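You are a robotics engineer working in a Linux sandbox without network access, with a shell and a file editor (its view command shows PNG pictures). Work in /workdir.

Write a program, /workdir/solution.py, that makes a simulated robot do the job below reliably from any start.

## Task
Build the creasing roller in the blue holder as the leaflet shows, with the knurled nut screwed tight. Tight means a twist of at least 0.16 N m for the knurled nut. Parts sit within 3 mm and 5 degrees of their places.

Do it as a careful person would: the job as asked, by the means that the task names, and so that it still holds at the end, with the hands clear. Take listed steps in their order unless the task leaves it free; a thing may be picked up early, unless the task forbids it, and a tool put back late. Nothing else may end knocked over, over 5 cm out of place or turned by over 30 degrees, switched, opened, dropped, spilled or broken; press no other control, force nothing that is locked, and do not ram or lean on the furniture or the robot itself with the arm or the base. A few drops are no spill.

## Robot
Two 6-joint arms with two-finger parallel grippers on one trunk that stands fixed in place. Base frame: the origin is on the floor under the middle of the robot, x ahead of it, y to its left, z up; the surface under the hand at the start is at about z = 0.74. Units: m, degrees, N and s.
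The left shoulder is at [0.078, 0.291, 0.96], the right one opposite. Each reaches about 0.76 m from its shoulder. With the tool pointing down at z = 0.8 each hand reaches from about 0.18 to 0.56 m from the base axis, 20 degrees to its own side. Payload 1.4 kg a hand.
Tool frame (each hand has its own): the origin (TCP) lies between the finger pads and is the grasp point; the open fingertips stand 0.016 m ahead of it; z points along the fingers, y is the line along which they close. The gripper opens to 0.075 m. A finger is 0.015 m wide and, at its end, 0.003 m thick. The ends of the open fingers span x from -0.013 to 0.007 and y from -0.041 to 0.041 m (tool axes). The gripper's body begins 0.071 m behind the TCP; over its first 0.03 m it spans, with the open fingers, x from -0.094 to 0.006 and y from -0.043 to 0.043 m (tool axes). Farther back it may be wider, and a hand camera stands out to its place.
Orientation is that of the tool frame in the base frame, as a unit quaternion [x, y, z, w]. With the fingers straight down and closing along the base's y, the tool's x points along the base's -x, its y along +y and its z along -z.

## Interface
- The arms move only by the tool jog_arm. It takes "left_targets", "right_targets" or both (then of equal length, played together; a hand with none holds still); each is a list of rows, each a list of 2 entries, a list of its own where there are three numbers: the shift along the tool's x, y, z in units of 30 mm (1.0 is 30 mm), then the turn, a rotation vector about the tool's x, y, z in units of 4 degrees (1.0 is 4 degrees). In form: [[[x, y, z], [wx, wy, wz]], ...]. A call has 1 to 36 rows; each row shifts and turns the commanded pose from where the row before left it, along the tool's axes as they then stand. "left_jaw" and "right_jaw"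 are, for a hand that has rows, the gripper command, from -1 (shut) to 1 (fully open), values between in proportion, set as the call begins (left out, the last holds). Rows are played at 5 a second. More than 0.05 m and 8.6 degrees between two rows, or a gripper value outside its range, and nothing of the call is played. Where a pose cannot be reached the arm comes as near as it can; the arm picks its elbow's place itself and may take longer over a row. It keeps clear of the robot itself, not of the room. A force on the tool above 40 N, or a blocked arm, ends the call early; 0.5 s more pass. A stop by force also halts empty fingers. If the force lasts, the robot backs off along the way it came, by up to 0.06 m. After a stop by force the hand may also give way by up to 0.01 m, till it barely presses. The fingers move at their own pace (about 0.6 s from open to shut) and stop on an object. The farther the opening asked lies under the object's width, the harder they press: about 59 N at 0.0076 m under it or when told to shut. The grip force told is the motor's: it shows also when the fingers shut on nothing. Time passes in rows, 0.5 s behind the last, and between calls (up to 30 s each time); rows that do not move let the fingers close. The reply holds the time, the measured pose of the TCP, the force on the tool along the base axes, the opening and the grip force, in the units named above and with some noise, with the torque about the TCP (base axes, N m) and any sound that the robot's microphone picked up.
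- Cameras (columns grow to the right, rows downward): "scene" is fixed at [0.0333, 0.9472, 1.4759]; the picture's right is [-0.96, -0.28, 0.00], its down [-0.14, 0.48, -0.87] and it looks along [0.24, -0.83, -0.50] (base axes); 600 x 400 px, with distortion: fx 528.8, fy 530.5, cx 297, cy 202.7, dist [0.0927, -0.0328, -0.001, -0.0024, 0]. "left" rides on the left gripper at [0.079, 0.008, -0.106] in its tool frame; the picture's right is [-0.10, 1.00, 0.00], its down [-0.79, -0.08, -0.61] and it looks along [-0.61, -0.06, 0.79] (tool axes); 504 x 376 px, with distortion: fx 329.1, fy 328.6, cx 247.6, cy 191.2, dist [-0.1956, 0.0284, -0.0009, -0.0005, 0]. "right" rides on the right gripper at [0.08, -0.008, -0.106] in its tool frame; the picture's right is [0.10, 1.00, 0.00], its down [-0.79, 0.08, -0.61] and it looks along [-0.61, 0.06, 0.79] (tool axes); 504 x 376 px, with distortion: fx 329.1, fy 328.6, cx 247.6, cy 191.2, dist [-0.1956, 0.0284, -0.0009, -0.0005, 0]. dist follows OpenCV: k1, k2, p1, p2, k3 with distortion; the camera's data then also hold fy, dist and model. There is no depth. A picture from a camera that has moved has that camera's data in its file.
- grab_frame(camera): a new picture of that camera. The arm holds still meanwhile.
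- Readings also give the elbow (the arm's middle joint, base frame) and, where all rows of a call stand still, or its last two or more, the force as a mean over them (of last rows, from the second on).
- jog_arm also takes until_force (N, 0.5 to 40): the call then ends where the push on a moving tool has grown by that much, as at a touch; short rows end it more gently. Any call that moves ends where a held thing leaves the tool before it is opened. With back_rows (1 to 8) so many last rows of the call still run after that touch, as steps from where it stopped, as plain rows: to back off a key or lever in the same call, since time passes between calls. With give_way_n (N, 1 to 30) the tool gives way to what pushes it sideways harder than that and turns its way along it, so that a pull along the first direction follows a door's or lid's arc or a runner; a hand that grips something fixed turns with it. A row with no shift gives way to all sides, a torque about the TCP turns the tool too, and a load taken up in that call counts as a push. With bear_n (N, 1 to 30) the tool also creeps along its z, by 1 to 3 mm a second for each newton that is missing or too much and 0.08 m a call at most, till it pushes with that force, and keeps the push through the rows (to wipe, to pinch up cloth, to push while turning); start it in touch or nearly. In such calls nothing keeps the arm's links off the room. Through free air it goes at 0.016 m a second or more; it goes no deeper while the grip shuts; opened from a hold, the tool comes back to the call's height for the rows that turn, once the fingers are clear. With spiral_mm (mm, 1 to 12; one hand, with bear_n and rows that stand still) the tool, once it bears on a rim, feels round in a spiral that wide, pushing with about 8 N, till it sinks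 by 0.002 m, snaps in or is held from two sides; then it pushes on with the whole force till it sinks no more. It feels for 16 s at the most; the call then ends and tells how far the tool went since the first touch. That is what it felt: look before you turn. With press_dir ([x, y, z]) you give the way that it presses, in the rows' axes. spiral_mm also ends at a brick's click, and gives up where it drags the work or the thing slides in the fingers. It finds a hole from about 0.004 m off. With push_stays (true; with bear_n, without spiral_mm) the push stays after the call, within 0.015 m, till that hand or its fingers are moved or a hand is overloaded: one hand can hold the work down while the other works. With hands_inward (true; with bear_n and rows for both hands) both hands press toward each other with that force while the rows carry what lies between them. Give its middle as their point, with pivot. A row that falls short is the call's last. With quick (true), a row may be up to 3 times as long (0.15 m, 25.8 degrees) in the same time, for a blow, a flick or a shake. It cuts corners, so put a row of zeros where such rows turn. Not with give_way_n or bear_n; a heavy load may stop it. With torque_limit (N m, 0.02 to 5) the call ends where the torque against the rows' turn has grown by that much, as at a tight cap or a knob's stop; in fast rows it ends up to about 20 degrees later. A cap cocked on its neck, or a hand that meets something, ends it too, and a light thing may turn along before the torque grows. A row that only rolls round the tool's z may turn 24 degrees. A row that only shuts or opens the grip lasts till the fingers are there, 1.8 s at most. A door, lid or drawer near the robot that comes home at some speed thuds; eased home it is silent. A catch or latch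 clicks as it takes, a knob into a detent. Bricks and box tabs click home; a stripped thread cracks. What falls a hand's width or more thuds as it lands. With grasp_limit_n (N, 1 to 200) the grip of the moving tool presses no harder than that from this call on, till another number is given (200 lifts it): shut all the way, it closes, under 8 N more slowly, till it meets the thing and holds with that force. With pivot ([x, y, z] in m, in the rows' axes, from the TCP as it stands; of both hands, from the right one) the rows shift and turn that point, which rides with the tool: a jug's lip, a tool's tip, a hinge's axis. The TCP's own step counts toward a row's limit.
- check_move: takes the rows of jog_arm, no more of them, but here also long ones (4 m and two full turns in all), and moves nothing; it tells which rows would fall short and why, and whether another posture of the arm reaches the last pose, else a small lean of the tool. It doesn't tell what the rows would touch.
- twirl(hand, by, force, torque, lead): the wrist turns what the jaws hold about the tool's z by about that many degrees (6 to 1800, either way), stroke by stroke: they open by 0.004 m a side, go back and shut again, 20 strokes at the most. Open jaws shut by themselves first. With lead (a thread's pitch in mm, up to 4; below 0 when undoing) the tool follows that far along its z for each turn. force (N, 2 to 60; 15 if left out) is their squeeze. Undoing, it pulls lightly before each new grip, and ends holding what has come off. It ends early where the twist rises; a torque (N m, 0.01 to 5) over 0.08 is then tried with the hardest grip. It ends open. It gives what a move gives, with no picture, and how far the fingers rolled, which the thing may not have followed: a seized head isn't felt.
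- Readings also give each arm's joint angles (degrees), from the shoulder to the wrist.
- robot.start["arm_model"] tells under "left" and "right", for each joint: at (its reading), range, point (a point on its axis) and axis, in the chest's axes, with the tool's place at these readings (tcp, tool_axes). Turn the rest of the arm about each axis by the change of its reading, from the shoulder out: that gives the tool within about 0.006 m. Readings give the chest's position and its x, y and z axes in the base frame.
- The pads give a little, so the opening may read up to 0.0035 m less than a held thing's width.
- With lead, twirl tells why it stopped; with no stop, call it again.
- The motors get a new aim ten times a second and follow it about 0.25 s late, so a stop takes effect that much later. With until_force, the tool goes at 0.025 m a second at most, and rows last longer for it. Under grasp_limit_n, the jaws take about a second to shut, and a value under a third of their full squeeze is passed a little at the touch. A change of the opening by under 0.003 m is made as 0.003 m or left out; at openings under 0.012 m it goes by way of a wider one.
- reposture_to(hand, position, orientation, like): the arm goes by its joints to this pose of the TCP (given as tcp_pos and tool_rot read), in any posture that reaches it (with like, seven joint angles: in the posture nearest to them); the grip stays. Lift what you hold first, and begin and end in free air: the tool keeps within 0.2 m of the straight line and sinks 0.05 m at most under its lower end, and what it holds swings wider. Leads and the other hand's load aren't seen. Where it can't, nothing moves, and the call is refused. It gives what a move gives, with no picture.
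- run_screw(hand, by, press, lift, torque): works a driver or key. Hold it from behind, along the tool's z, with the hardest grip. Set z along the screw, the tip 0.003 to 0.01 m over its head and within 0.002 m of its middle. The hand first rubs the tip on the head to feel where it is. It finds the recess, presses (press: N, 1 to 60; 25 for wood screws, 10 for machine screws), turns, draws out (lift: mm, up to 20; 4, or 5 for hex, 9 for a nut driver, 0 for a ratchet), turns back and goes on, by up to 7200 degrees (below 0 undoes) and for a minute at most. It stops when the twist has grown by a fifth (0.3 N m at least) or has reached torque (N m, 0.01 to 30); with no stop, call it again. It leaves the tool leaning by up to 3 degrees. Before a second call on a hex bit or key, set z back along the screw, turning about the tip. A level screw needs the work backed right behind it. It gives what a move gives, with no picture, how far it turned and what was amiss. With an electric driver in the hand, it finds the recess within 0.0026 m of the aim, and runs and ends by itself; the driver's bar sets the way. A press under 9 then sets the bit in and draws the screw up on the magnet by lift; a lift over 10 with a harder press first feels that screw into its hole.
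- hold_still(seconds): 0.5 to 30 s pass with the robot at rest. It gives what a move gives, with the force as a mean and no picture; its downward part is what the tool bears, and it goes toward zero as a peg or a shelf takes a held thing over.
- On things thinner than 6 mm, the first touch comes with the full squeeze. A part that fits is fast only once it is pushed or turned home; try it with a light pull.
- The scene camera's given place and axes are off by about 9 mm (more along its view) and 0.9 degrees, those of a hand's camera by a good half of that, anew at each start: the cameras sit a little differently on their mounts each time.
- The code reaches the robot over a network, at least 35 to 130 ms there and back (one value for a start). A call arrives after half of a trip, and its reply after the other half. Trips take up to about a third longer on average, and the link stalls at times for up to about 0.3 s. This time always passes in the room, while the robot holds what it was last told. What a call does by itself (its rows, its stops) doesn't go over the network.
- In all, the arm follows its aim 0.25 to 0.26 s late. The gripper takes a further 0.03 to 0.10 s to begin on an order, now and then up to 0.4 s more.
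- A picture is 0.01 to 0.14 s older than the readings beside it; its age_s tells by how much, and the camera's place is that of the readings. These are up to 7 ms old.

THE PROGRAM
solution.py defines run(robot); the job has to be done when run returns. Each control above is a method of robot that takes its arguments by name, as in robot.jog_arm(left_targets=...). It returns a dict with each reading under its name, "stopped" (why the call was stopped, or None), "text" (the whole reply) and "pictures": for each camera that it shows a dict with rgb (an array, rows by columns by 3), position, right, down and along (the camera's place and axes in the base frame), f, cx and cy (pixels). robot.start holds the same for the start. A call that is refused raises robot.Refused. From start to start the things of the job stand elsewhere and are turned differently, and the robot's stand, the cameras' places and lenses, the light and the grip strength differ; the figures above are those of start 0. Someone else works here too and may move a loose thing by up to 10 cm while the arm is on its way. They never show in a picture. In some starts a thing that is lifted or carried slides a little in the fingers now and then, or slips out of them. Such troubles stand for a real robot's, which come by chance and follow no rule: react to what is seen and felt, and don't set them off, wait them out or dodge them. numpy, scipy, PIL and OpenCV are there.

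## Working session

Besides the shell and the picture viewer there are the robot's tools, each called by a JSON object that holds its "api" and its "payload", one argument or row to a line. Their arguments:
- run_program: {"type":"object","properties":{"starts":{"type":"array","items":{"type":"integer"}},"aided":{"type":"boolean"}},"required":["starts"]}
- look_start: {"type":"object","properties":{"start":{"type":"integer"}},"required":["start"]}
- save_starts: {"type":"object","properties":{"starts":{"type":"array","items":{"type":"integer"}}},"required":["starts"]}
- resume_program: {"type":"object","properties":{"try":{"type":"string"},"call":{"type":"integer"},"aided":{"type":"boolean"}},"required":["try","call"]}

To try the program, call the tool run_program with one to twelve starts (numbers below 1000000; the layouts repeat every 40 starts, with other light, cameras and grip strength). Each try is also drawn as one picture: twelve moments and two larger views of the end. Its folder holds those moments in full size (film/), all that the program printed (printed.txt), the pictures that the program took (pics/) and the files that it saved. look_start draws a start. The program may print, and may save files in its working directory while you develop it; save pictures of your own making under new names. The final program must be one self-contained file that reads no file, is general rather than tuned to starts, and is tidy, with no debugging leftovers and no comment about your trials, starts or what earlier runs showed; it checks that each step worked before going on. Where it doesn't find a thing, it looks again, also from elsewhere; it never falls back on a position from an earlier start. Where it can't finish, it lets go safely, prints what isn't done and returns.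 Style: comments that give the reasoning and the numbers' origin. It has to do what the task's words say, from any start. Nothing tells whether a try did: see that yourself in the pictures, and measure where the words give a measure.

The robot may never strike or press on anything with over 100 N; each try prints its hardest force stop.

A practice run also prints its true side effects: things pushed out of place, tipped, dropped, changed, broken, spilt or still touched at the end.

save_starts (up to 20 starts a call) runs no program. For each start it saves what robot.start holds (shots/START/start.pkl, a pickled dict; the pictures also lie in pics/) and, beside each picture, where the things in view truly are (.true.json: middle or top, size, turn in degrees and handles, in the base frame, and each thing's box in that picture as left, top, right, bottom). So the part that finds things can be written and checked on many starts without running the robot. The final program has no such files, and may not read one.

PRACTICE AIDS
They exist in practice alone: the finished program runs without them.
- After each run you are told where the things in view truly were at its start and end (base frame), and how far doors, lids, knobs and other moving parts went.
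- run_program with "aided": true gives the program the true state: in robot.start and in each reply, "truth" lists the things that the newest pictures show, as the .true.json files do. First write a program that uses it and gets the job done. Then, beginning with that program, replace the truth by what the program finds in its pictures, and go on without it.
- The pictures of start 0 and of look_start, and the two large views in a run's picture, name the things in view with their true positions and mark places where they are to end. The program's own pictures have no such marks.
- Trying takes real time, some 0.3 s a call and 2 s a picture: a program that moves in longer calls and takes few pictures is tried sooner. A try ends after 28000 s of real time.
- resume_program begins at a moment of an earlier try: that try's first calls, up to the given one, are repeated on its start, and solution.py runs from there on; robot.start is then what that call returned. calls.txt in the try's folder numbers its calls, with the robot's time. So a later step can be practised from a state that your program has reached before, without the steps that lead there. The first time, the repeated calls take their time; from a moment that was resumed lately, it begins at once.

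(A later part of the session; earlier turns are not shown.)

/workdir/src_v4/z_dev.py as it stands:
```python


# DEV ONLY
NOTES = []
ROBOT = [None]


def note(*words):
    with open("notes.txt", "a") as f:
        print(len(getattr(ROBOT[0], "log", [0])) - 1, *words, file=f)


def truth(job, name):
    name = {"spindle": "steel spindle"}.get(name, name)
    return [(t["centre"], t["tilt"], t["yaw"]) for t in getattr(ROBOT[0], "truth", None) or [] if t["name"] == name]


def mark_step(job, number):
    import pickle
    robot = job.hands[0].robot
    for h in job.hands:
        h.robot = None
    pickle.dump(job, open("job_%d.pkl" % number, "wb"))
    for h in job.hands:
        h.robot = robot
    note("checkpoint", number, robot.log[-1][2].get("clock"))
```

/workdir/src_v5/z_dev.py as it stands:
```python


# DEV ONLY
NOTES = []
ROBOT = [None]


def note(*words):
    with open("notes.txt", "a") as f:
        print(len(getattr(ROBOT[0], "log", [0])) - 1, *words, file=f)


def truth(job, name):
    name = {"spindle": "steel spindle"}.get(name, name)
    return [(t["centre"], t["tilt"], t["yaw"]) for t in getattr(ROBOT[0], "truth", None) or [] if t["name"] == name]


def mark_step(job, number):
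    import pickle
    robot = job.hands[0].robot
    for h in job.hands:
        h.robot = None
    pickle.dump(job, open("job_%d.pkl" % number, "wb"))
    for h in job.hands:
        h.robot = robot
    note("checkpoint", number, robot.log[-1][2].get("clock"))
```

```bash
cd /workdir; cat src/a_base.py src/b_vision.py
```

```text
"""Builds the creasing roller: spindle into the holder, six rings on, knurled nut tight."""
from collections import namedtuple
from contextlib import suppress
from copy import copy
from functools import partial
from itertools import accumulate, product

import cv2
import numpy as np
from scipy import ndimage

# ----------------------------------------------------------------------------------------
# The job. Sizes (m) and colours were measured on the parts; the order is the leaflet's.
# ----------------------------------------------------------------------------------------
TABLE = 0.74
Ring = namedtuple("Ring", "name tint radius face bore height")      # face: its flat top's radius
FEED_WHEEL = Ring("feed wheel", "black", 0.023, 0.02107, 0.0065, 0.018)
SHORT_SPACER = Ring("short spacer", "red", 0.013, 0.01295, 0.0064, 0.016)
CREASING_WHEEL = Ring("creasing wheel", "gold", 0.024, 0.0209, 0.00647, 0.014)
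LONG_SPACER = Ring("long spacer", "grey", 0.013, 0.01297, 0.0064, 0.032)
COLLAR = Ring("steel collar", "grey", 0.016, 0.0159, 0.00645, 0.012)
NUT = Ring("knurled nut", "grey", 0.0147, 0.01447, 0.00535, 0.015)
STACK = (FEED_WHEEL, SHORT_SPACER, CREASING_WHEEL, LONG_SPACER, CREASING_WHEEL, COLLAR)

Box = namedtuple("Box", "name tint half height")
HOLDER = Box("holder", "blue", 0.0298, 0.0337)
BLOCK = Box("spindle block", "wood", 0.0349, 0.0297)
SOCKET = 0.0076                 # half the width of the holder's square socket

# The spindle, measured up from the end of its square foot.
FOOT, FLANGE, SHOULDER, TIP = 0.022, 0.028, 0.132, 0.1524
FOOT_HALF = 0.007
FLANGE_RADIUS, SHAFT_RADIUS, THREAD_RADIUS, END_RADIUS = 0.01285, 0.006, 0.0049, 0.00395
SPINDLE = Ring("spindle", "grey", FLANGE_RADIUS, FLANGE_RADIUS, 0.0, FLANGE)    # foot and flange
PITCH = 0.0015
NUT_ENTRY = 0.0098              # so far the nut slides over the tip before its thread takes

WIDE = 0.075                    # the gripper's full opening
PAD = np.array([0, 0, 0.011])   # the middle of the fingers' ends, in the tool frame
UP = np.array([0.0, 0.0, 1.0])


class Trouble(Exception):
    """A step that could not be done."""


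class Askew(Trouble):
    """What the fingers hold has to be put down and taken anew."""


class Slipped(Trouble):
    """What the fingers held has left them."""

    def __init__(self, hand, kind):
        super().__init__("the %s slipped out of the fingers" % kind.name)
        self.hand = hand


# ----------------------------------------------------------------------------------------
# Poses are 4 x 4 matrices.
# ----------------------------------------------------------------------------------------
def turn(vector):
    return cv2.Rodrigues(np.asarray(vector, float))[0]


def turn_vector(rotation):
    return cv2.Rodrigues(np.ascontiguousarray(rotation))[0].ravel()


def pose(place=(0, 0, 0), rotation=np.eye(3)):
    result = np.eye(4)
    result[:3, :3], result[:3, 3] = rotation, place
    return result


def squared(axes):
    """The rotation nearest to three rounded axes."""
    u, _, v = np.linalg.svd(np.transpose(axes))
    return u @ v


def inverse(p):
    return pose(-p[:3, :3].T @ p[:3, 3], p[:3, :3].T)


def apply(p, points):
    return np.asarray(points) @ p[:3, :3].T + p[:3, 3]


def nudge(six):
    """The pose of a shift and a rotation vector."""
    return pose(six[:3], turn(six[3:]))


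def gap(a, b):
    """Shift and rotation vector, in base axes, that lead from pose a to pose b."""
    return np.concatenate([b[:3, 3] - a[:3, 3], turn_vector(b[:3, :3] @ a[:3, :3].T)])


def moved(p, six):
    return pose(p[:3, 3] + six[:3], turn(six[3:]) @ p[:3, :3])


def raised(p, height):
    return pose(height * UP) @ p


def spun(degrees, place=(0, 0, 0)):
    """An upright frame, turned about the vertical."""
    return pose(place, turn(np.radians(degrees) * UP))


def leaning(tilt):
    """Tool axes with the fingers pointing down and, by tilt degrees, along +x."""
    return turn([0, -np.radians(tilt), 0]) @ np.diag([-1.0, 1.0, -1.0])


def circle(radius, z=0.0, count=24):
    angle = np.arange(count) * 2 * np.pi / count
    return np.stack([radius * np.cos(angle), radius * np.sin(angle), np.full(count, z)], 1)


def grid(reach, step):
    """Level shifts on a square grid."""
    steps = np.arange(-reach, reach + step / 2, step)
    return np.stack(np.meshgrid(steps, steps, [0]), -1).reshape(-1, 3)


def unit(vectors):
    return vectors / np.linalg.norm(vectors, axis=-1, keepdims=True)


def finger_corners(opening, side):
    """Hull of one finger in the tool frame: thin at its end, flaring toward the rail."""
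    corners = np.array([(0.006, 0, 0.016), (0.006, 0.003, 0.016), (-0.006, 0, 0.016),
                        (-0.006, 0.003, 0.016), (0.006, -0.002, -0.065), (0.006, 0.026, -0.060),
                        (-0.085, -0.002, -0.060), (-0.085, 0.026, -0.060)])
    return (corners + (0, opening / 2, 0)) * (1, side, 1)


# ----------------------------------------------------------------------------------------
# An arm's kinematics, with the errors that lie between its readings and the truth.
# ----------------------------------------------------------------------------------------
class Kinematics:
    """Six joints and the tool as a chain of frames, each with its z along the joint's axis.

    The errors of an arm are 69 numbers: a small shift and turn of each of the 7 frames, the
    camera's seat on the hand, each joint's zero error, its flex under load and its play, and
    a drift of the tool in the base frame, which the joints share out among themselves.
    """
    SEAT, ZERO, FLEX, PLAY, DRIFT = (slice(a, min(a + 6, 69)) for a in range(42, 69, 6))
    COUNT = 69
    # What each usually is and how far it may be from that (m, rad, rad per N m), as
    # measured on these arms. The wrist's zero errors reach some degrees.
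    USUAL = np.concatenate([np.zeros(54), np.radians([0, 0.05, 0.04, 0.42, 1.25, 0]),
                            np.radians([-0.1, -0.02, -0.01, 0, -0.035, -0.02]), np.zeros(3)])
    SPREAD = np.concatenate([
        np.tile([0.0008] * 3 + [0.004] * 3, 7), [0.004, 0.004, 0.007] + [0.007] * 3,
        np.radians([0.5, 0.4, 0.4, 3.2, 2.0, 3.4]), np.radians([0.02, 0.05, 0.05, 0.15, 0.3, 0.02]),
        np.radians([0.05] + [0.03] * 5), [0.002, 0.004, 0.003]])
    DROOP = np.radians([0, -0.85, 0])       # the usual turn of the shoulder, in base axes
    # Most of the drift makes up for the zero error of the wrist's pitch, 0.24 m above the
    # tool, so that the tool is off by degrees but only by millimetres (m per rad).
    DRIFT_BY_PITCH = np.array([0.24, 0, -0.05])
    STRAIGHT = np.radians(14)               # the elbow's angle at full stretch
    # Rough masses (kg) between one frame and the next; only their pattern matters.
    MASSES = np.array([0.0, 1.2, 0.9, 0.4, 0.4, 0.7])

    def __init__(self, start, name):
        model, chest = start["arm_model"][name], np.array(start["chest position"])
        self.joints = [i for i, (low, high) in enumerate(model["range"]) if high > low]
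        self.zero = np.radians(model["at"])[self.joints]
        self.low, self.high = np.radians(model["range"])[self.joints].T
        frames = [np.eye(4)]
        for i in self.joints:
            z = unit(np.array(model["axis"][i]))
            x = unit(np.cross(z, np.eye(3)[np.argmin(abs(z))]))
            frames.append(pose(chest + model["point"][i], np.stack([x, np.cross(z, x), z], 1)))
        frames.append(pose(chest + model["tcp"], squared(model["tool_axes"])))
        self.links = [inverse(a) @ b for a, b in zip(frames, frames[1:])]
        self.shoulder = frames[1][:3, 3]
        self.seat = inverse(frames[-1]) @ Camera.place(start["pictures"][name])
        self.usual = self.USUAL.copy()
        self.usual[3:6] = self.DROOP @ frames[1][:3, :3]

    def chain(self, angles, links=None):
        """The frame in which each joint turns, and last the tool's."""
        links = self.links if links is None else links
        cos, sin = np.cos(angles - self.zero), np.sin(angles - self.zero)
        turns = np.tile(np.eye(4), (6, 1, 1))
        turns[:, 0, 0], turns[:, 0, 1], turns[:, 1, 0], turns[:, 1, 1] = cos, -sin, sin, cos
        return np.array(list(accumulate([links[0], *(turns @ links[1:])], np.matmul)))

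    @staticmethod
    def slope(frames):
        """How each joint shifts and turns the tool, a row for each."""
        axes = frames[:6, :3, 2]
        return np.hstack([np.cross(axes, frames[6, :3, 3] - frames[:6, :3, 3]), axes])

    def solve(self, target, angles, tool=None):
        """Joint angles for a pose, found from a guess, and whether they reach it.

        tool(angles) gives the pose that is meant, if that isn't the tool's as it is read.
        """
        last, scale = np.inf, (1, 1, 1, 0.2, 0.2, 0.2)
        for _ in range(25):
            frames = self.chain(angles)
            miss = gap(tool(angles) if tool else frames[6], target) * scale
            if miss @ miss < 1e-10 or abs(last - miss @ miss) < 1e-3 * miss @ miss:
                break
            last, slope = miss @ miss, self.slope(frames) * scale
            step = np.linalg.solve(slope @ slope.T + 1e-5 * np.eye(6), slope @ miss)
            angles = np.clip(angles + step * min(1, 0.5 / abs(step).max()), self.low, self.high)
        return angles, miss @ miss < 1e-8

    def levers(self, angles, play):
        """How far each error turns the joints away from their readings (6 x 69)."""
        frames = self.chain(angles)
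        places = frames[:, :3, 3]
        middles = (places[:-1] + places[1:]) / 2
        middles[5] = places[5] + 0.04 * frames[6, :3, 2]
        borne = np.triu(np.tile(self.MASSES, (6, 1)))
        moments = borne @ middles - borne.sum(1, keepdims=True) * places[:6]
        loads = (frames[:6, :3, 2] * np.cross(moments, -9.81 * UP)).sum(1)
        # Near full stretch, the drift takes a large share from the elbow.
        slope = self.slope(frames)
        shares = (slope @ np.linalg.inv(slope.T @ slope + 0.01 ** 2 * np.eye(6)))[:, :3]
        zeros = np.eye(6) + np.outer(shares @ self.DRIFT_BY_PITCH, np.eye(6)[3])
        return np.hstack([np.zeros((6, 48)), zeros, np.diag(loads), np.diag(play), shares])

    def flawed(self, errors):
        """The links as they truly are."""
        return [link @ nudge(error) for link, error in zip(self.links, errors[:42].reshape(7, 6))]

    def camera(self, errors, view):
        """The camera's true pose, and how each error shifts and turns it (6 x 69)."""
        frames = self.chain(view.angles + view.levers @ errors + view.slack, self.flawed(errors))
        eye = frames[6] @ self.seat @ nudge(errors[self.SEAT])
        frames = np.concatenate([frames, [eye]])
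        axes = frames[:, :3, :3].transpose(0, 2, 1)
        slope = np.zeros((8, 6, 6))
        slope[:, :3, :3] = slope[:, 3:, 3:] = axes
        slope[:, 3:, :3] = np.cross(axes, (eye[:3, 3] - frames[:, :3, 3])[:, None])
        by_errors = slope[:6, 5].T @ view.levers
        by_errors[:, :48] = slope.reshape(48, 6).T
        return eye, by_errors


# ----------------------------------------------------------------------------------------
# Pictures.
# ----------------------------------------------------------------------------------------
class Camera:
    """A lens (OpenCV's model) and the pose from which it looks."""

    def __init__(self, picture):
        self.focal = np.array([picture["f"], picture["fy"]])
        self.centre = np.array([picture["cx"], picture["cy"]])
        self.dist = np.array(picture["dist"], float)
        self.pose = self.place(picture)

    @staticmethod
    def place(picture):
        return pose(picture["position"], squared([picture[k] for k in ("right", "down", "along")]))

    def distort(self, flat):
        k1, k2, p1, p2, k3 = self.dist
        x, y = flat[..., 0], flat[..., 1]
        r2 = x * x + y * y
        k = 1 + r2 * (k1 + r2 * (k2 + r2 * k3))
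        return np.stack([x * k + 2 * p1 * x * y + p2 * (r2 + 2 * x * x),
                         y * k + 2 * p2 * x * y + p1 * (r2 + 2 * y * y)], -1)

    def project(self, points):
        """Pixels of points. What is far outside the view stays outside the picture."""
        local = (points - self.pose[:3, 3]) @ self.pose[:3, :3]
        flat = local[..., :2] / np.maximum(local[..., 2:], 1e-3)
        flat /= np.maximum(np.linalg.norm(flat, axis=-1, keepdims=True) / 1.5, 1)
        return self.distort(flat) * self.focal + self.centre

    def slope(self, points):
        """Pixels per metre for a shift of each point along the base's axes (n x 2 x 3)."""
        pixels = self.project(points[:, None] + 1e-6 * np.eye(4, 3))
        return (pixels[:, :3] - pixels[:, 3:]).transpose(0, 2, 1) / 1e-6

    def ray(self, pixels):
        seen = (np.asarray(pixels, float) - self.centre) / self.focal
        flat = seen.copy()
        for _ in range(15):
            flat += seen - self.distort(flat)
        return np.concatenate([flat, np.ones_like(flat[..., :1])], -1) @ self.pose[:3, :3].T

    def at_height(self, pixels, z):
        ray = self.ray(pixels)
        return self.pose[:3, 3] + ray * (z - self.pose[2, 3]) / ray[..., 2:]


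def sample(image, pixels):
    """The image's values at pixels, by linear interpolation."""
    at = [pixels[..., 1], pixels[..., 0]]
    if image.ndim == 2:
        return ndimage.map_coordinates(image, at, order=1, mode="nearest")
    return np.stack([sample(image[..., c], pixels) for c in range(image.shape[2])], -1)


# Each tint is a test on (green, blue, light) as Photo.tones has them: the mat is (0.22, 0, 0).
MAT_GREEN = 0.22
TINTS = {
    "mat": lambda g, b, l: (g > 0.13) & (g < 0.32) & (abs(b) < 0.35),
    "gold": lambda g, b, l: (g > 0.2) & (b < -0.7),
    "red": lambda g, b, l: (g < -0.18) & (b < -0.5),
    "black": lambda g, b, l: (abs(g - 0.01) < 0.08) & (abs(b + 0.05) < 0.22) & (l < -0.3),
    "grey": lambda g, b, l: (abs(g - 0.01) < 0.08) & (abs(b + 0.08) < 0.22),
    "blue": lambda g, b, l: (abs(g) < 0.11) & (b > 0.14),
    "wood": lambda g, b, l: (abs(g - 0.03) < 0.11) & (b < -0.33),
}


def has_tint(tones, tint):
    return TINTS[tint](tones[..., 0], tones[..., 1], tones[..., 2])


class Photo:
    """One picture of a hand camera, with the searches that are run on it."""

    def __init__(self, picture):
        self.camera = Camera(picture)
        rgb = picture["rgb"].astype(np.float32)
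        # Edges are read in linear light, where blur doesn't push them toward the dark side.
        self.linear = cv2.GaussianBlur((rgb / 255) ** 2.2, (0, 0), 0.6)
        # Ratios of colours do not change with shade; taken against the mat's own, they
        # do not change with the light or the camera's cast either.
        red, green, blue = np.log(cv2.GaussianBlur(rgb, (0, 0), 0.6) + 6).transpose(2, 0, 1)
        self.tones = np.dstack([green - (red + blue) / 2, blue - red,
                                np.max([red, green, blue], 0)])
        # Whatever the cast, most of what is greenish is mat.
< truncated lines 336-425 >
...el, bore):
    """Tells the long spacer, the collar and the nut apart by the size of rim and bore."""
    eye, middle = photo.camera.pose[:3, 3], photo.camera.at_height(pixel, BORE_LEVEL)
    # The rim is read where no wall of the ring shows beyond it: on its far half.
    spokes = circle(1.0, count=32)
    spokes = spokes[spokes @ (middle - eye) > 0]
    radii = np.arange(0.010, 0.020, 0.0001)
    profile = sample(photo.linear, photo.camera.project(middle + radii[:, None, None] * spokes))
    change = np.median(np.linalg.norm(np.gradient(profile, axis=0), axis=2), 1)
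    rim = radii[np.argmax(ndimage.gaussian_filter1d(change, 3))]
    # Glare widens the rim and narrows the bore alike, so their sum is good to 2 %. It shifts
    # the edges by under 0.1 px, but by up to 0.8 px where the face is burnt out.
    face = sample(photo.linear, photo.camera.project(middle + circle(0.0095)))
    usual, spread = (0.3, 0.3) if np.median(face.min(1)) > 0.88 else (0.0, 0.1)
    pixel_size = abs(np.linalg.det(photo.camera.slope(middle[None])[0, :, :2])) ** -0.5
    misfits = []
    for kind in (LONG_SPACER, COLLAR, NUT):
        scale = (eye[2] - TABLE - kind.height) / (eye[2] - BORE_LEVEL)
        size = (rim + bore) * scale / (kind.radius + kind.bore)
        glare = ((rim - bore) * scale / size - kind.radius + kind.bore) / 2 / pixel_size
        misfits.append((np.hypot(np.log(size) / 0.022, (glare - usual) / spread), kind))
    (best, kind), (second, _) = sorted(misfits)[:2]
    return kind if best < min(4.0, second - 2.0) else None


def find_rings(photo):
    """Rings that lie flat: a dark bore in a face of one tint."""
    points, tones, seen = photo.plan(BORE_LEVEL, *WORKPLACE)
    light = cv2.GaussianBlur(tones[..., 2], (0, 0), 1.2)
    around = np.zeros((21, 21), np.uint8)
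    spokes = circle(9.5, count=12)[:, :2].round().astype(int)   # mm: on every ring's face
    around[tuple((spokes + 10).T)] = 1
    score = ((cv2.erode(light, around) - cv2.GaussianBlur(light, (0, 0), 1.6))
             * cv2.erode(seen.astype(np.uint8), around, borderValue=0))
    found, eye = [], photo.camera.pose[2, 3]
    largest = LONG_SPACER.bore * (eye - BORE_LEVEL) / (eye - TABLE - LONG_SPACER.height)
    for cell in np.argwhere((score > 0.15) & (score == cv2.dilate(score, np.ones((15, 15))))):
        face = tones[tuple((cell + spokes).T)]
        tint = next((t for t in ("gold", "red", "black", "grey")
                     if has_tint(np.median(face, 0), t)), None)
        if tint is None or face[:, 0].std() > 0.07:
            continue
        guess = points[tuple(cell)]
        # Steel in deep shade looks black too, but no steel ring is as wide as the feed wheel.
        if tint == "black" and has_tint(photo.tones_at(guess + circle(0.019)), "mat").mean() > 0.5:
            tint = "grey"
        # The spindle's flange looks like a ring too, but it has no mat round it.
        if has_tint(photo.tones_at(guess + circle(0.029)), "mat").mean() < 0.25:
            continue
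        # From close by, the tall spacer's bore looks much larger than the others.
        bore = max((photo.fit_bore(guess, radius) for radius in (0.0058, largest)),
                   key=lambda fit: fit.support)
        if bore.support < 0.8 or not 0.0035 < bore.values[2] < 1.15 * largest:
            continue
        pixel = photo.camera.project(guess + (*bore.values[:2], 0))
        kind = ({"gold": CREASING_WHEEL, "red": SHORT_SPACER, "black": FEED_WHEEL}.get(tint)
                or grey_kind(photo, pixel, bore.values[2]))
        if kind:
            found.append(Sighting(kind, pixel, 0.0, np.array([(TABLE + kind.height) * UP] * 2),
                                  np.array([pixel] * 2), np.eye(2), np.full(2, 0.13)))
    return found


def top_circles(kind, glare):
    """The rim and the bore of a ring's top, or the rim of the spindle's flange."""
    radii = [kind.face + glare] + [kind.bore - glare] * (kind is not SPINDLE)
    return np.vstack([circle(radius, kind.height, 40) for radius in radii])


def slid(values, pivot):
    """The pose of a shift, and then a swing about the line along y through a pivot."""
    return pose(pivot, turn((0, values[3], 0))) @ pose(values[:3] - pivot)


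def fit_top(photo, kind, frame, spread, guess, pivot=np.zeros(3)):
    """Fits those circles. The values are as for slid, and last what glare adds to the face."""
    def outline(values):
        now, points = frame @ slid(values, pivot), top_circles(kind, values[4])
        return apply(now, points), unit(np.cross(points, UP)) @ now[:3, :3].T

    # On its near side, the flange is brighter than its own wall, whose foot is an edge too.
    toward = unit(apply(inverse(frame), photo.camera.pose[:3, 3]) * (1, 1, 0))
    rising = kind is SPINDLE and circle(1.0, count=40) @ toward > 0.4
    return photo.fit(outline, np.zeros(5), (*spread, 0.00005), (3, 3, 2, 1.5), rising, guess)


def clearest(photo, kind, frames, costs):
    """The index of the frame at which a thing's circles lie best on edges, less its cost."""
    inner, outer = (top_circles(kind, step)[::2] @ frames[:, :3, :3].transpose(0, 2, 1)
                    + frames[:, None, :3, 3] for step in (-0.0007, 0.0007))
    contrast = np.tanh(np.linalg.norm(photo.tones_at(inner) - photo.tones_at(outer), axis=2) / 0.15)
    return np.argmax(contrast.mean(1) - costs)


def find_top(photo, kind, frame, height=1e-5):
    """Fits an upright thing that is up to 12 mm beside a frame, and about height off its level.

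    The fit's support is over 0.65 where the thing is, and under 0.6 on bare mat or another part.
    """
    shifts = grid(0.012, 0.0005)
    best = clearest(photo, kind, frame @ np.array([pose(shift) for shift in shifts]),
                    0.1 * np.linalg.norm(shifts, axis=1) / 0.012)
    return fit_top(photo, kind, frame, (0.01, 0.01, height, 1e-4), (*shifts[best], 0, 0))


def find_flange(photo, frame, pivot):
    """A first guess for fit_top, where the spindle has slid by up to 5 cm and swung by 30 degrees."""
    guesses = np.array(list(product([0], (-0.0007, 0, 0.0007), np.arange(-0.05, 0.005, 0.002),
                                    np.arange(-0.5, 0.5, 0.006), [0])))
    frames = frame @ np.array([slid(guess, pivot) for guess in guesses])
    return guesses[clearest(photo, SPINDLE, frames, 0.1 * abs(guesses[:, 3]))]


def square(half, z, count):
    """Points along a square's sides, clear of its corners, and the sides' directions."""
    side = np.stack([np.full(count, half), np.linspace(-0.75, 0.75, count) * half,
                     np.full(count, z)], 1)
    quarters = [turn(k * np.pi / 2 * UP) for k in range(4)]
    return (np.vstack([side @ q.T for q in quarters]),
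            np.repeat([q[:, 1] for q in quarters], count, 0))


def find_foot(photo, frame):
    """The yaw (degrees) of the spindle's foot in its frame, or None.

    The foot mirrors what lies under it, only darker, so it needs a plain ground to show.
    """
    eye = apply(inverse(frame), photo.camera.pose[:3, 3])
    toward = unit(eye * (1, 1, 0))
    # Its outline is the near sides of its end, and the two outer ones of its rounded edges.
    end, along = square(FOOT_HALF, 0.001, 8)
    corners = apply(spun(45), circle(1.35 * FOOT_HALF, count=4))
    model = np.vstack([end, *(corners + z * UP for z in np.linspace(0.003, 0.012, 6))])
    best = (0.7, None)
    for yaw in np.arange(0, 90, 7.5):
        points, across = apply(spun(yaw), model), apply(spun(yaw), corners) @ np.cross(UP, toward)
        on_flange = points + (eye - points) * (FOOT - points[:, 2:]) / (eye[2] - points[:, 2:])
        shown = (np.r_[np.cross(apply(spun(yaw), along), UP) @ toward > 0.3,
                       np.tile(abs(across) > abs(across).mean() - 1e-9, 6)]
                 & (np.linalg.norm(on_flange[:, :2], axis=1) > FLANGE_RADIUS + 0.001))
        ways = np.vstack([along, np.outer(np.tile(np.sign(across), 6), UP)])

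        def outline(v):
            now = frame @ spun(v[2], (v[0], v[1], 0))
            return apply(now, model[shown]), ways[shown] @ now[:3, :3].T

        fit = photo.fit(outline, (0, 0, yaw), (0.0004, 0.0003, 6), (2.5, 1.5, 1.5), rising=True)
        misfit = ((fit.pixels - photo.camera.project(outline(fit.values)[0])) * fit.normals).sum(1)
        score = np.mean(fit.good * np.exp(-0.5 * (misfit / 0.4) ** 2))
        if score > best[0]:
            best = (score, fit.values[2])
    note("  foot", best)
    return best[1]


def placed(place):
    return pose((place[0], place[1], 0), turn(place[2] * UP))


def box_outline(kind):
    z = TABLE + kind.height
    parts = [square(kind.half, z, 12)] + [square(SOCKET, z, 6)] * (kind is HOLDER)
    return [np.vstack(both) for both in zip(*parts)]


def trace_box(photo, kind, place, known):
    """Fits the square top of the holder or the block, from a place that is nearly right."""
    model, along = box_outline(kind)

    # The fourth value lets the outline grow: the camera's height may be off.
    def outline(v):
        return apply(placed(v), model * (1 + v[3], 1 + v[3], 1)), along @ turn(v[2] * UP).T

    fit = photo.fit(outline, (*place, 0), (0.005, 0.005, 0.1, 0.003 if known else 0.03),
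                    (5, 2.5, 1.5))
    good, shown = fit.good, photo.shows(outline(fit.values)[0])
    sides = good[:48].reshape(4, 12).sum(1) >= 5
    if not (sides[::2].any() and sides[1::2].any()) or good.sum() < 0.7 * shown.sum():
        return None
    frame, z = placed(fit.values), TABLE + kind.height
    face = apply(frame, square(kind.half - 0.005, z, 6)[0])
    face = photo.tones_at(face[photo.shows(face)])
    if len(face) < 6 or has_tint(face, kind.tint).mean() < 0.7:
        return None
    if not known:
        # Without a place to go by, it must show nearly whole, with its socket or the spindle.
        middle = photo.tones_at(apply(frame, circle(0.004, z)))
        odd = np.linalg.norm(middle - np.median(face, 0), axis=1).mean()
        if shown.mean() < 0.75 or sides.sum() < 3 or odd < 0.25 or abs(fit.values[3]) > 0.08:
            return None
    return Sighting(kind, photo.camera.project(apply(frame, z * UP)), fit.values[2], model[good],
                    fit.pixels[good], fit.normals[good], np.full(good.sum(), 0.45))


def find_box(photo, kind):
    """Searches patches of the right tint for a square with edges all round and an odd middle."""
    z, size = TABLE + kind.height, round(1000 * kind.half)
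    points, tones, seen = photo.plan(z, *WORKPLACE, cell=0.002)
    tinted = (has_tint(tones, kind.tint) & seen).astype(np.float32)
    # The top fills its own square, and little of its tint lies well outside that.
    fill = cv2.blur(tinted, (size, size)) - 1.5 * cv2.blur(tinted, (3 * size, 3 * size))
    peaks = np.argwhere((fill > 0.3) & (fill == cv2.dilate(fill, np.ones((size, size)))))
    for peak in sorted(map(tuple, peaks), key=lambda cell: -fill[cell])[:4]:
        spots, tones, seen = photo.plan(z, points[peak][:2] - 0.09, points[peak][:2] + 0.09)
        tinted = has_tint(tones, kind.tint) & seen
        if not tinted.any():
            continue
        rims = np.sqrt(sum(np.square(g).sum(2) for g in np.gradient(tones, axis=(0, 1))))
        rims = cv2.GaussianBlur(np.minimum(rims / 0.06, 1) * seen, (0, 0), 1.2)
        odd = np.minimum(np.linalg.norm(tones - np.median(tones[tinted], 0), axis=2) / 0.4, 1)
        middles = np.mgrid[56:126:2, 56:126:2].reshape(2, -1).T
        best = (0, None)
        for yaw in np.radians(np.arange(-45, 45, 4)):
            score = 0
            for image, comb, weight in ((rims, box_outline(kind)[0], 1.0),
                                        (tinted, square(kind.half - 0.004, 0, 6)[0], 1.0),
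                                        (odd * seen, circle(0.004, count=8), 0.5)):
                cells = middles[:, None] + (1000 * comb @ turn(yaw * UP).T)[:, :2].round().astype(int)
                score = score + weight * image[cells[..., 0], cells[..., 1]].mean(1)
            best = max(best, (score.max(), (*spots[tuple(middles[np.argmax(score)])][:2], yaw)))
        sighting = trace_box(photo, kind, best[1], known=False)
        if sighting:
            return sighting
    return None


def find_fingertip(photo, expected):
    """The pixel of a fingertip's near corner, where it stands out against the mat."""
    u, v = expected.round().astype(int)
    tones = cv2.GaussianBlur(photo.tones[v - 32:v + 50, u - 32:u + 32], (0, 0), 0.8)
    labels = ndimage.label((tones[..., 0] < 0.12) & (tones[..., 2] < -0.15))[0]
    rising = labels[-1][labels[-1] > 0]
    if not rising.size:
        return None
    rows, columns = np.nonzero(labels == np.bincount(rising).argmax())
    top = rows.min()
    tip = np.array([columns[rows <= top + 2].mean() + u - 32, top + v - 32])
    beside = sample(photo.tones, tip + [(0, -6), (-9, 0), (9, 0), (-12, 5), (12, 5)])
    if top < 3 or (rows == top + 5).sum() > 13 or not has_tint(beside, "mat").all():
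        return None
    for _ in range(2):
        tip[1] -= photo.edges(tip + [(-1, 0), (0, 0), (1, 0)],
                              np.tile([0.0, -1], (3, 1)), 3, True)[0].mean()
        out = np.repeat([(-1.0, 0), (1.0, 0)], 2, 0)
        flanks = photo.edges(tip + [(-4, 3), (-4, 4), (4, 3), (4, 4)], out, 3, True)[0]
        tip[0] += flanks @ out[:, 0] / 4
    return tip


def find_tip(photo, place, swing):
    """The spindle's tip near a place: the far half of its end, and the thread's two flanks."""
    away = np.append(unit(place[:2] - photo.camera.pose[:2, 3]), 0)
    across = np.cross(UP, away)
    angles = np.radians([-90] * 10 + list(range(-57, 60, 6)) + [90] * 10)[:, None]
    out = np.cos(angles) * away + np.sin(angles) * across
    flank = np.linspace(0.016, 0.003, 10)
    depth = np.r_[flank, [0] * 20, flank[::-1]][:, None]
    model = place + np.where(depth, THREAD_RADIUS, END_RADIUS) * out - depth * UP
    along = np.vstack([[UP] * 10, np.cross(UP, out[10:30]), [-UP] * 10])
    shifts = grid(0.004, 0.0004)
    inner, outer = (photo.tones_at(model + shifts[:, None] + side * out)
                    for side in (-0.0007, 0.0007))
    # Steel has no green in it, which tells the tip from the mat whatever its shade.
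    score = (np.tanh(np.linalg.norm((inner - outer) * (3, 1, 1), axis=2) / 0.3)
             - np.tanh(abs(inner[..., 0]) / 0.15))
    shift = shifts[np.argmax(score.mean(1))]
    fit = photo.fit(lambda v: (model + (*v, 0), along), shift[:2], (0.002, 0.002), (2.5, 1.5))
    if fit.good[10:30].sum() < 13 or fit.support < 0.6:
        return None
    # The picture is good to 0.4 mm, but says nothing along its line of sight. The place is good
    # to 0.3 mm, but only to 1.3 mm in the direction in which the arm swings.
    ray = unit(place + (*fit.values, 0) - photo.camera.pose[:3, 3])
    seen = (np.eye(3) - np.outer(ray, ray)) / 0.4 ** 2
    known = np.linalg.inv(0.3 ** 2 * np.eye(3) + 1.3 ** 2 * np.outer(swing, swing))
    return place + np.linalg.solve(seen + known, seen @ (*fit.values, 0))
```

```bash
cd /workdir; sed -n 85,185p src/b_vision.py; cat src/z_dev.py
```

```text
        # do not change with the light or the camera's cast either.
        red, green, blue = np.log(cv2.GaussianBlur(rgb, (0, 0), 0.6) + 6).transpose(2, 0, 1)
        self.tones = np.dstack([green - (red + blue) / 2, blue - red,
                                np.max([red, green, blue], 0)])
        # Whatever the cast, most of what is greenish is mat.
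        mat = (abs(self.tones[..., 0] - MAT_GREEN) < 0.1) & (abs(self.tones[..., 1]) < 0.8)
        if mat.any():
            self.tones -= np.median(self.tones[mat], 0) - (MAT_GREEN, 0, 0)
        self.free = np.ones(mat.shape, np.uint8)
        self.free[:3] = self.free[-3:] = self.free[:, :3] = self.free[:, -3:] = 0

    def without(self, points, margin=7):
        """The same picture, with the hull of these points left out of all searches."""
        rest, hull = copy(self), cv2.convexHull(self.camera.project(points).round().astype(np.int32))
        rest.free = cv2.polylines(cv2.fillPoly(self.free.copy(), [hull], 0), [hull], True, 0, margin)
        return rest

    def shows(self, points):
        return sample(self.free, self.camera.project(points)) > 0

    def tones_at(self, points):
        return sample(self.tones, self.camera.project(points))

    def plan(self, z, low, high, cell=0.001):
        """The picture laid onto the level z: points, their tones, and which are in view."""
        xs, ys = (np.arange(a, b, cell) for a, b in zip(low, high))
        points = np.stack(np.broadcast_arrays(xs[:, None], ys[None], z), -1)
        u, v = self.camera.project(points).astype(np.float32).transpose(2, 0, 1)
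        return (points, cv2.remap(self.tones, u, v, cv2.INTER_LINEAR),
                cv2.remap(self.free, u, v, cv2.INTER_NEAREST) > 0)

    def edges(self, pixels, normals, reach, rising=False):
        """Offset (px) and strength of the edge nearest to each pixel, along its normal.

        Where rising is true, only an edge from dark to bright counts.
        """
        steps = np.arange(-reach - 1, reach + 1.01, 0.5)
        profile = sample(self.linear, pixels[:, None] + steps[:, None] * normals[:, None])
        profile *= 116 / (profile.mean((1, 2), keepdims=True) + 1e-3) ** 0.55   # in grey levels
        change, steps = profile[:, 2:] - profile[:, :-2], steps[1:-1]
        strength = np.where(np.reshape(rising, (-1, 1)), np.maximum(change.sum(2) / np.sqrt(3), 0),
                            np.linalg.norm(change, axis=2))
        best = np.argmax((strength * np.exp(-0.5 * (steps / (reach + 0.5)) ** 2))[:, 1:-1], 1) + 1
        rows = np.arange(len(best))
        for _ in range(2):
            uphill = np.sign(strength[rows, best + 1] - strength[rows, best - 1]).astype(int)
            uphill *= strength[rows, best + uphill] > strength[rows, best]
            best = np.clip(best + uphill, 1, len(steps) - 2)
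        a, b, c = (strength[rows, best + k] for k in (-1, 0, 1))
        return steps[best] + 0.25 * np.clip((a - c) / np.minimum(a - 2 * b + c, -1e-6), -1, 1), b

    def fit(self, outline, usual, spread, reaches, rising=False, guess=None):
        """Fits an outline to the picture's edges, within ever fewer pixels of reach.

        outline(values) gives points and the directions in which the edge runs at them,
        counterclockwise round the shape. Returns the values, the share of points that lie
        on an edge, and for each point the edge's pixel, its normal and whether it counts.
        """
        values = np.array(usual if guess is None else guess, float)
        prior = np.diag(1 / np.square(spread))
        for reach in reaches:
            points, along = outline(values)
            pixels = self.camera.project(points)
            normals = unit((self.camera.project(points + 1e-5 * along) - pixels)[:, ::-1] * (-1, 1))
            offsets, strength = self.edges(pixels, normals, reach, rising)
            usable = (sample(self.free, pixels) > 0) & (strength > 1.5)
            slope = np.stack([((self.camera.project(outline(values + step)[0]) - pixels) * normals)
                              .sum(1) / 1e-6 for step in 1e-6 * np.eye(len(values))], 1)
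            trust = usable * np.minimum(strength / (np.median(strength) + 1e-6), 1) / 0.3 ** 2
            weights = trust
            for _ in range(6):
                change = np.linalg.solve(slope.T * weights @ slope + prior,
                                         slope.T * weights @ offsets + prior @ (usual - values))
                misfit = offsets - slope @ change
                weights = trust / (1 + (misfit / (0.25 * reach)) ** 2)
            values = values + change
        good = usable & (abs(misfit) < 0.7)
        return Fit(values, good.mean(), pixels + offsets[:, None] * normals, normals, good)

    def fit_bore(self, place, radius):
        """A dark round hole in a level face; the values are its shift (x, y) and its radius."""
        spokes = circle(1.0, count=40)
        return self.fit(lambda v: (place + (v[0], v[1], 0) + v[2] * spokes, np.cross(UP, spokes)),
                        (0, 0, radius), (0.005, 0.005, 0.003), (3, 2, 1.5), rising=True)


Fit = namedtuple("Fit", "values support pixels normals good")
# What one picture says of one thing: its kind, the pixel of its top's middle, its yaw, and
# measurements that each put a point of it on a line through a pixel, within sigma pixels.
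Sighting = namedtuple("Sighting", "kind middle yaw points pixels normals sigma")
WORKPLACE = ((0.14, -0.50), (0.76, 0.50))
BORE_LEVEL = TABLE + 0.017      # about the top of most rings


def grey_kind(photo, pixel, bore):
    """Tells the long spacer, the collar and the nut apart by the size of rim and bore."""
    eye, middle = photo.camera.pose[:3, 3], photo.camera.at_height(pixel, BORE_LEVEL)
    # The rim is read where no wall of the ring shows beyond it: on its far half.
    spokes = circle(1.0, count=32)
    spokes = spokes[spokes @ (middle - eye) > 0]
    radii = np.arange(0.010, 0.020, 0.0001)


# DEV ONLY
NOTES = []
TWIST = 0
ROBOT = [None]


def note(*words):
    with open("notes.txt", "a") as f:
        print(len(getattr(ROBOT[0], "log", [0])) - 1, *words, file=f)


def truth(job, name):
    name = {"spindle": "steel spindle"}.get(name, name)
    return [(t["centre"], t["tilt"], t["yaw"]) for t in getattr(ROBOT[0], "truth", None) or [] if t["name"] == name]


def mark_step(job, number):
    import pickle
    robot = job.hands[0].robot
    for h in job.hands:
        h.robot = None
    pickle.dump(job, open("job_%d.pkl" % number, "wb"))
    for h in job.hands:
        h.robot = robot
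    note("checkpoint", number, robot.log[-1][2].get("clock"))
```

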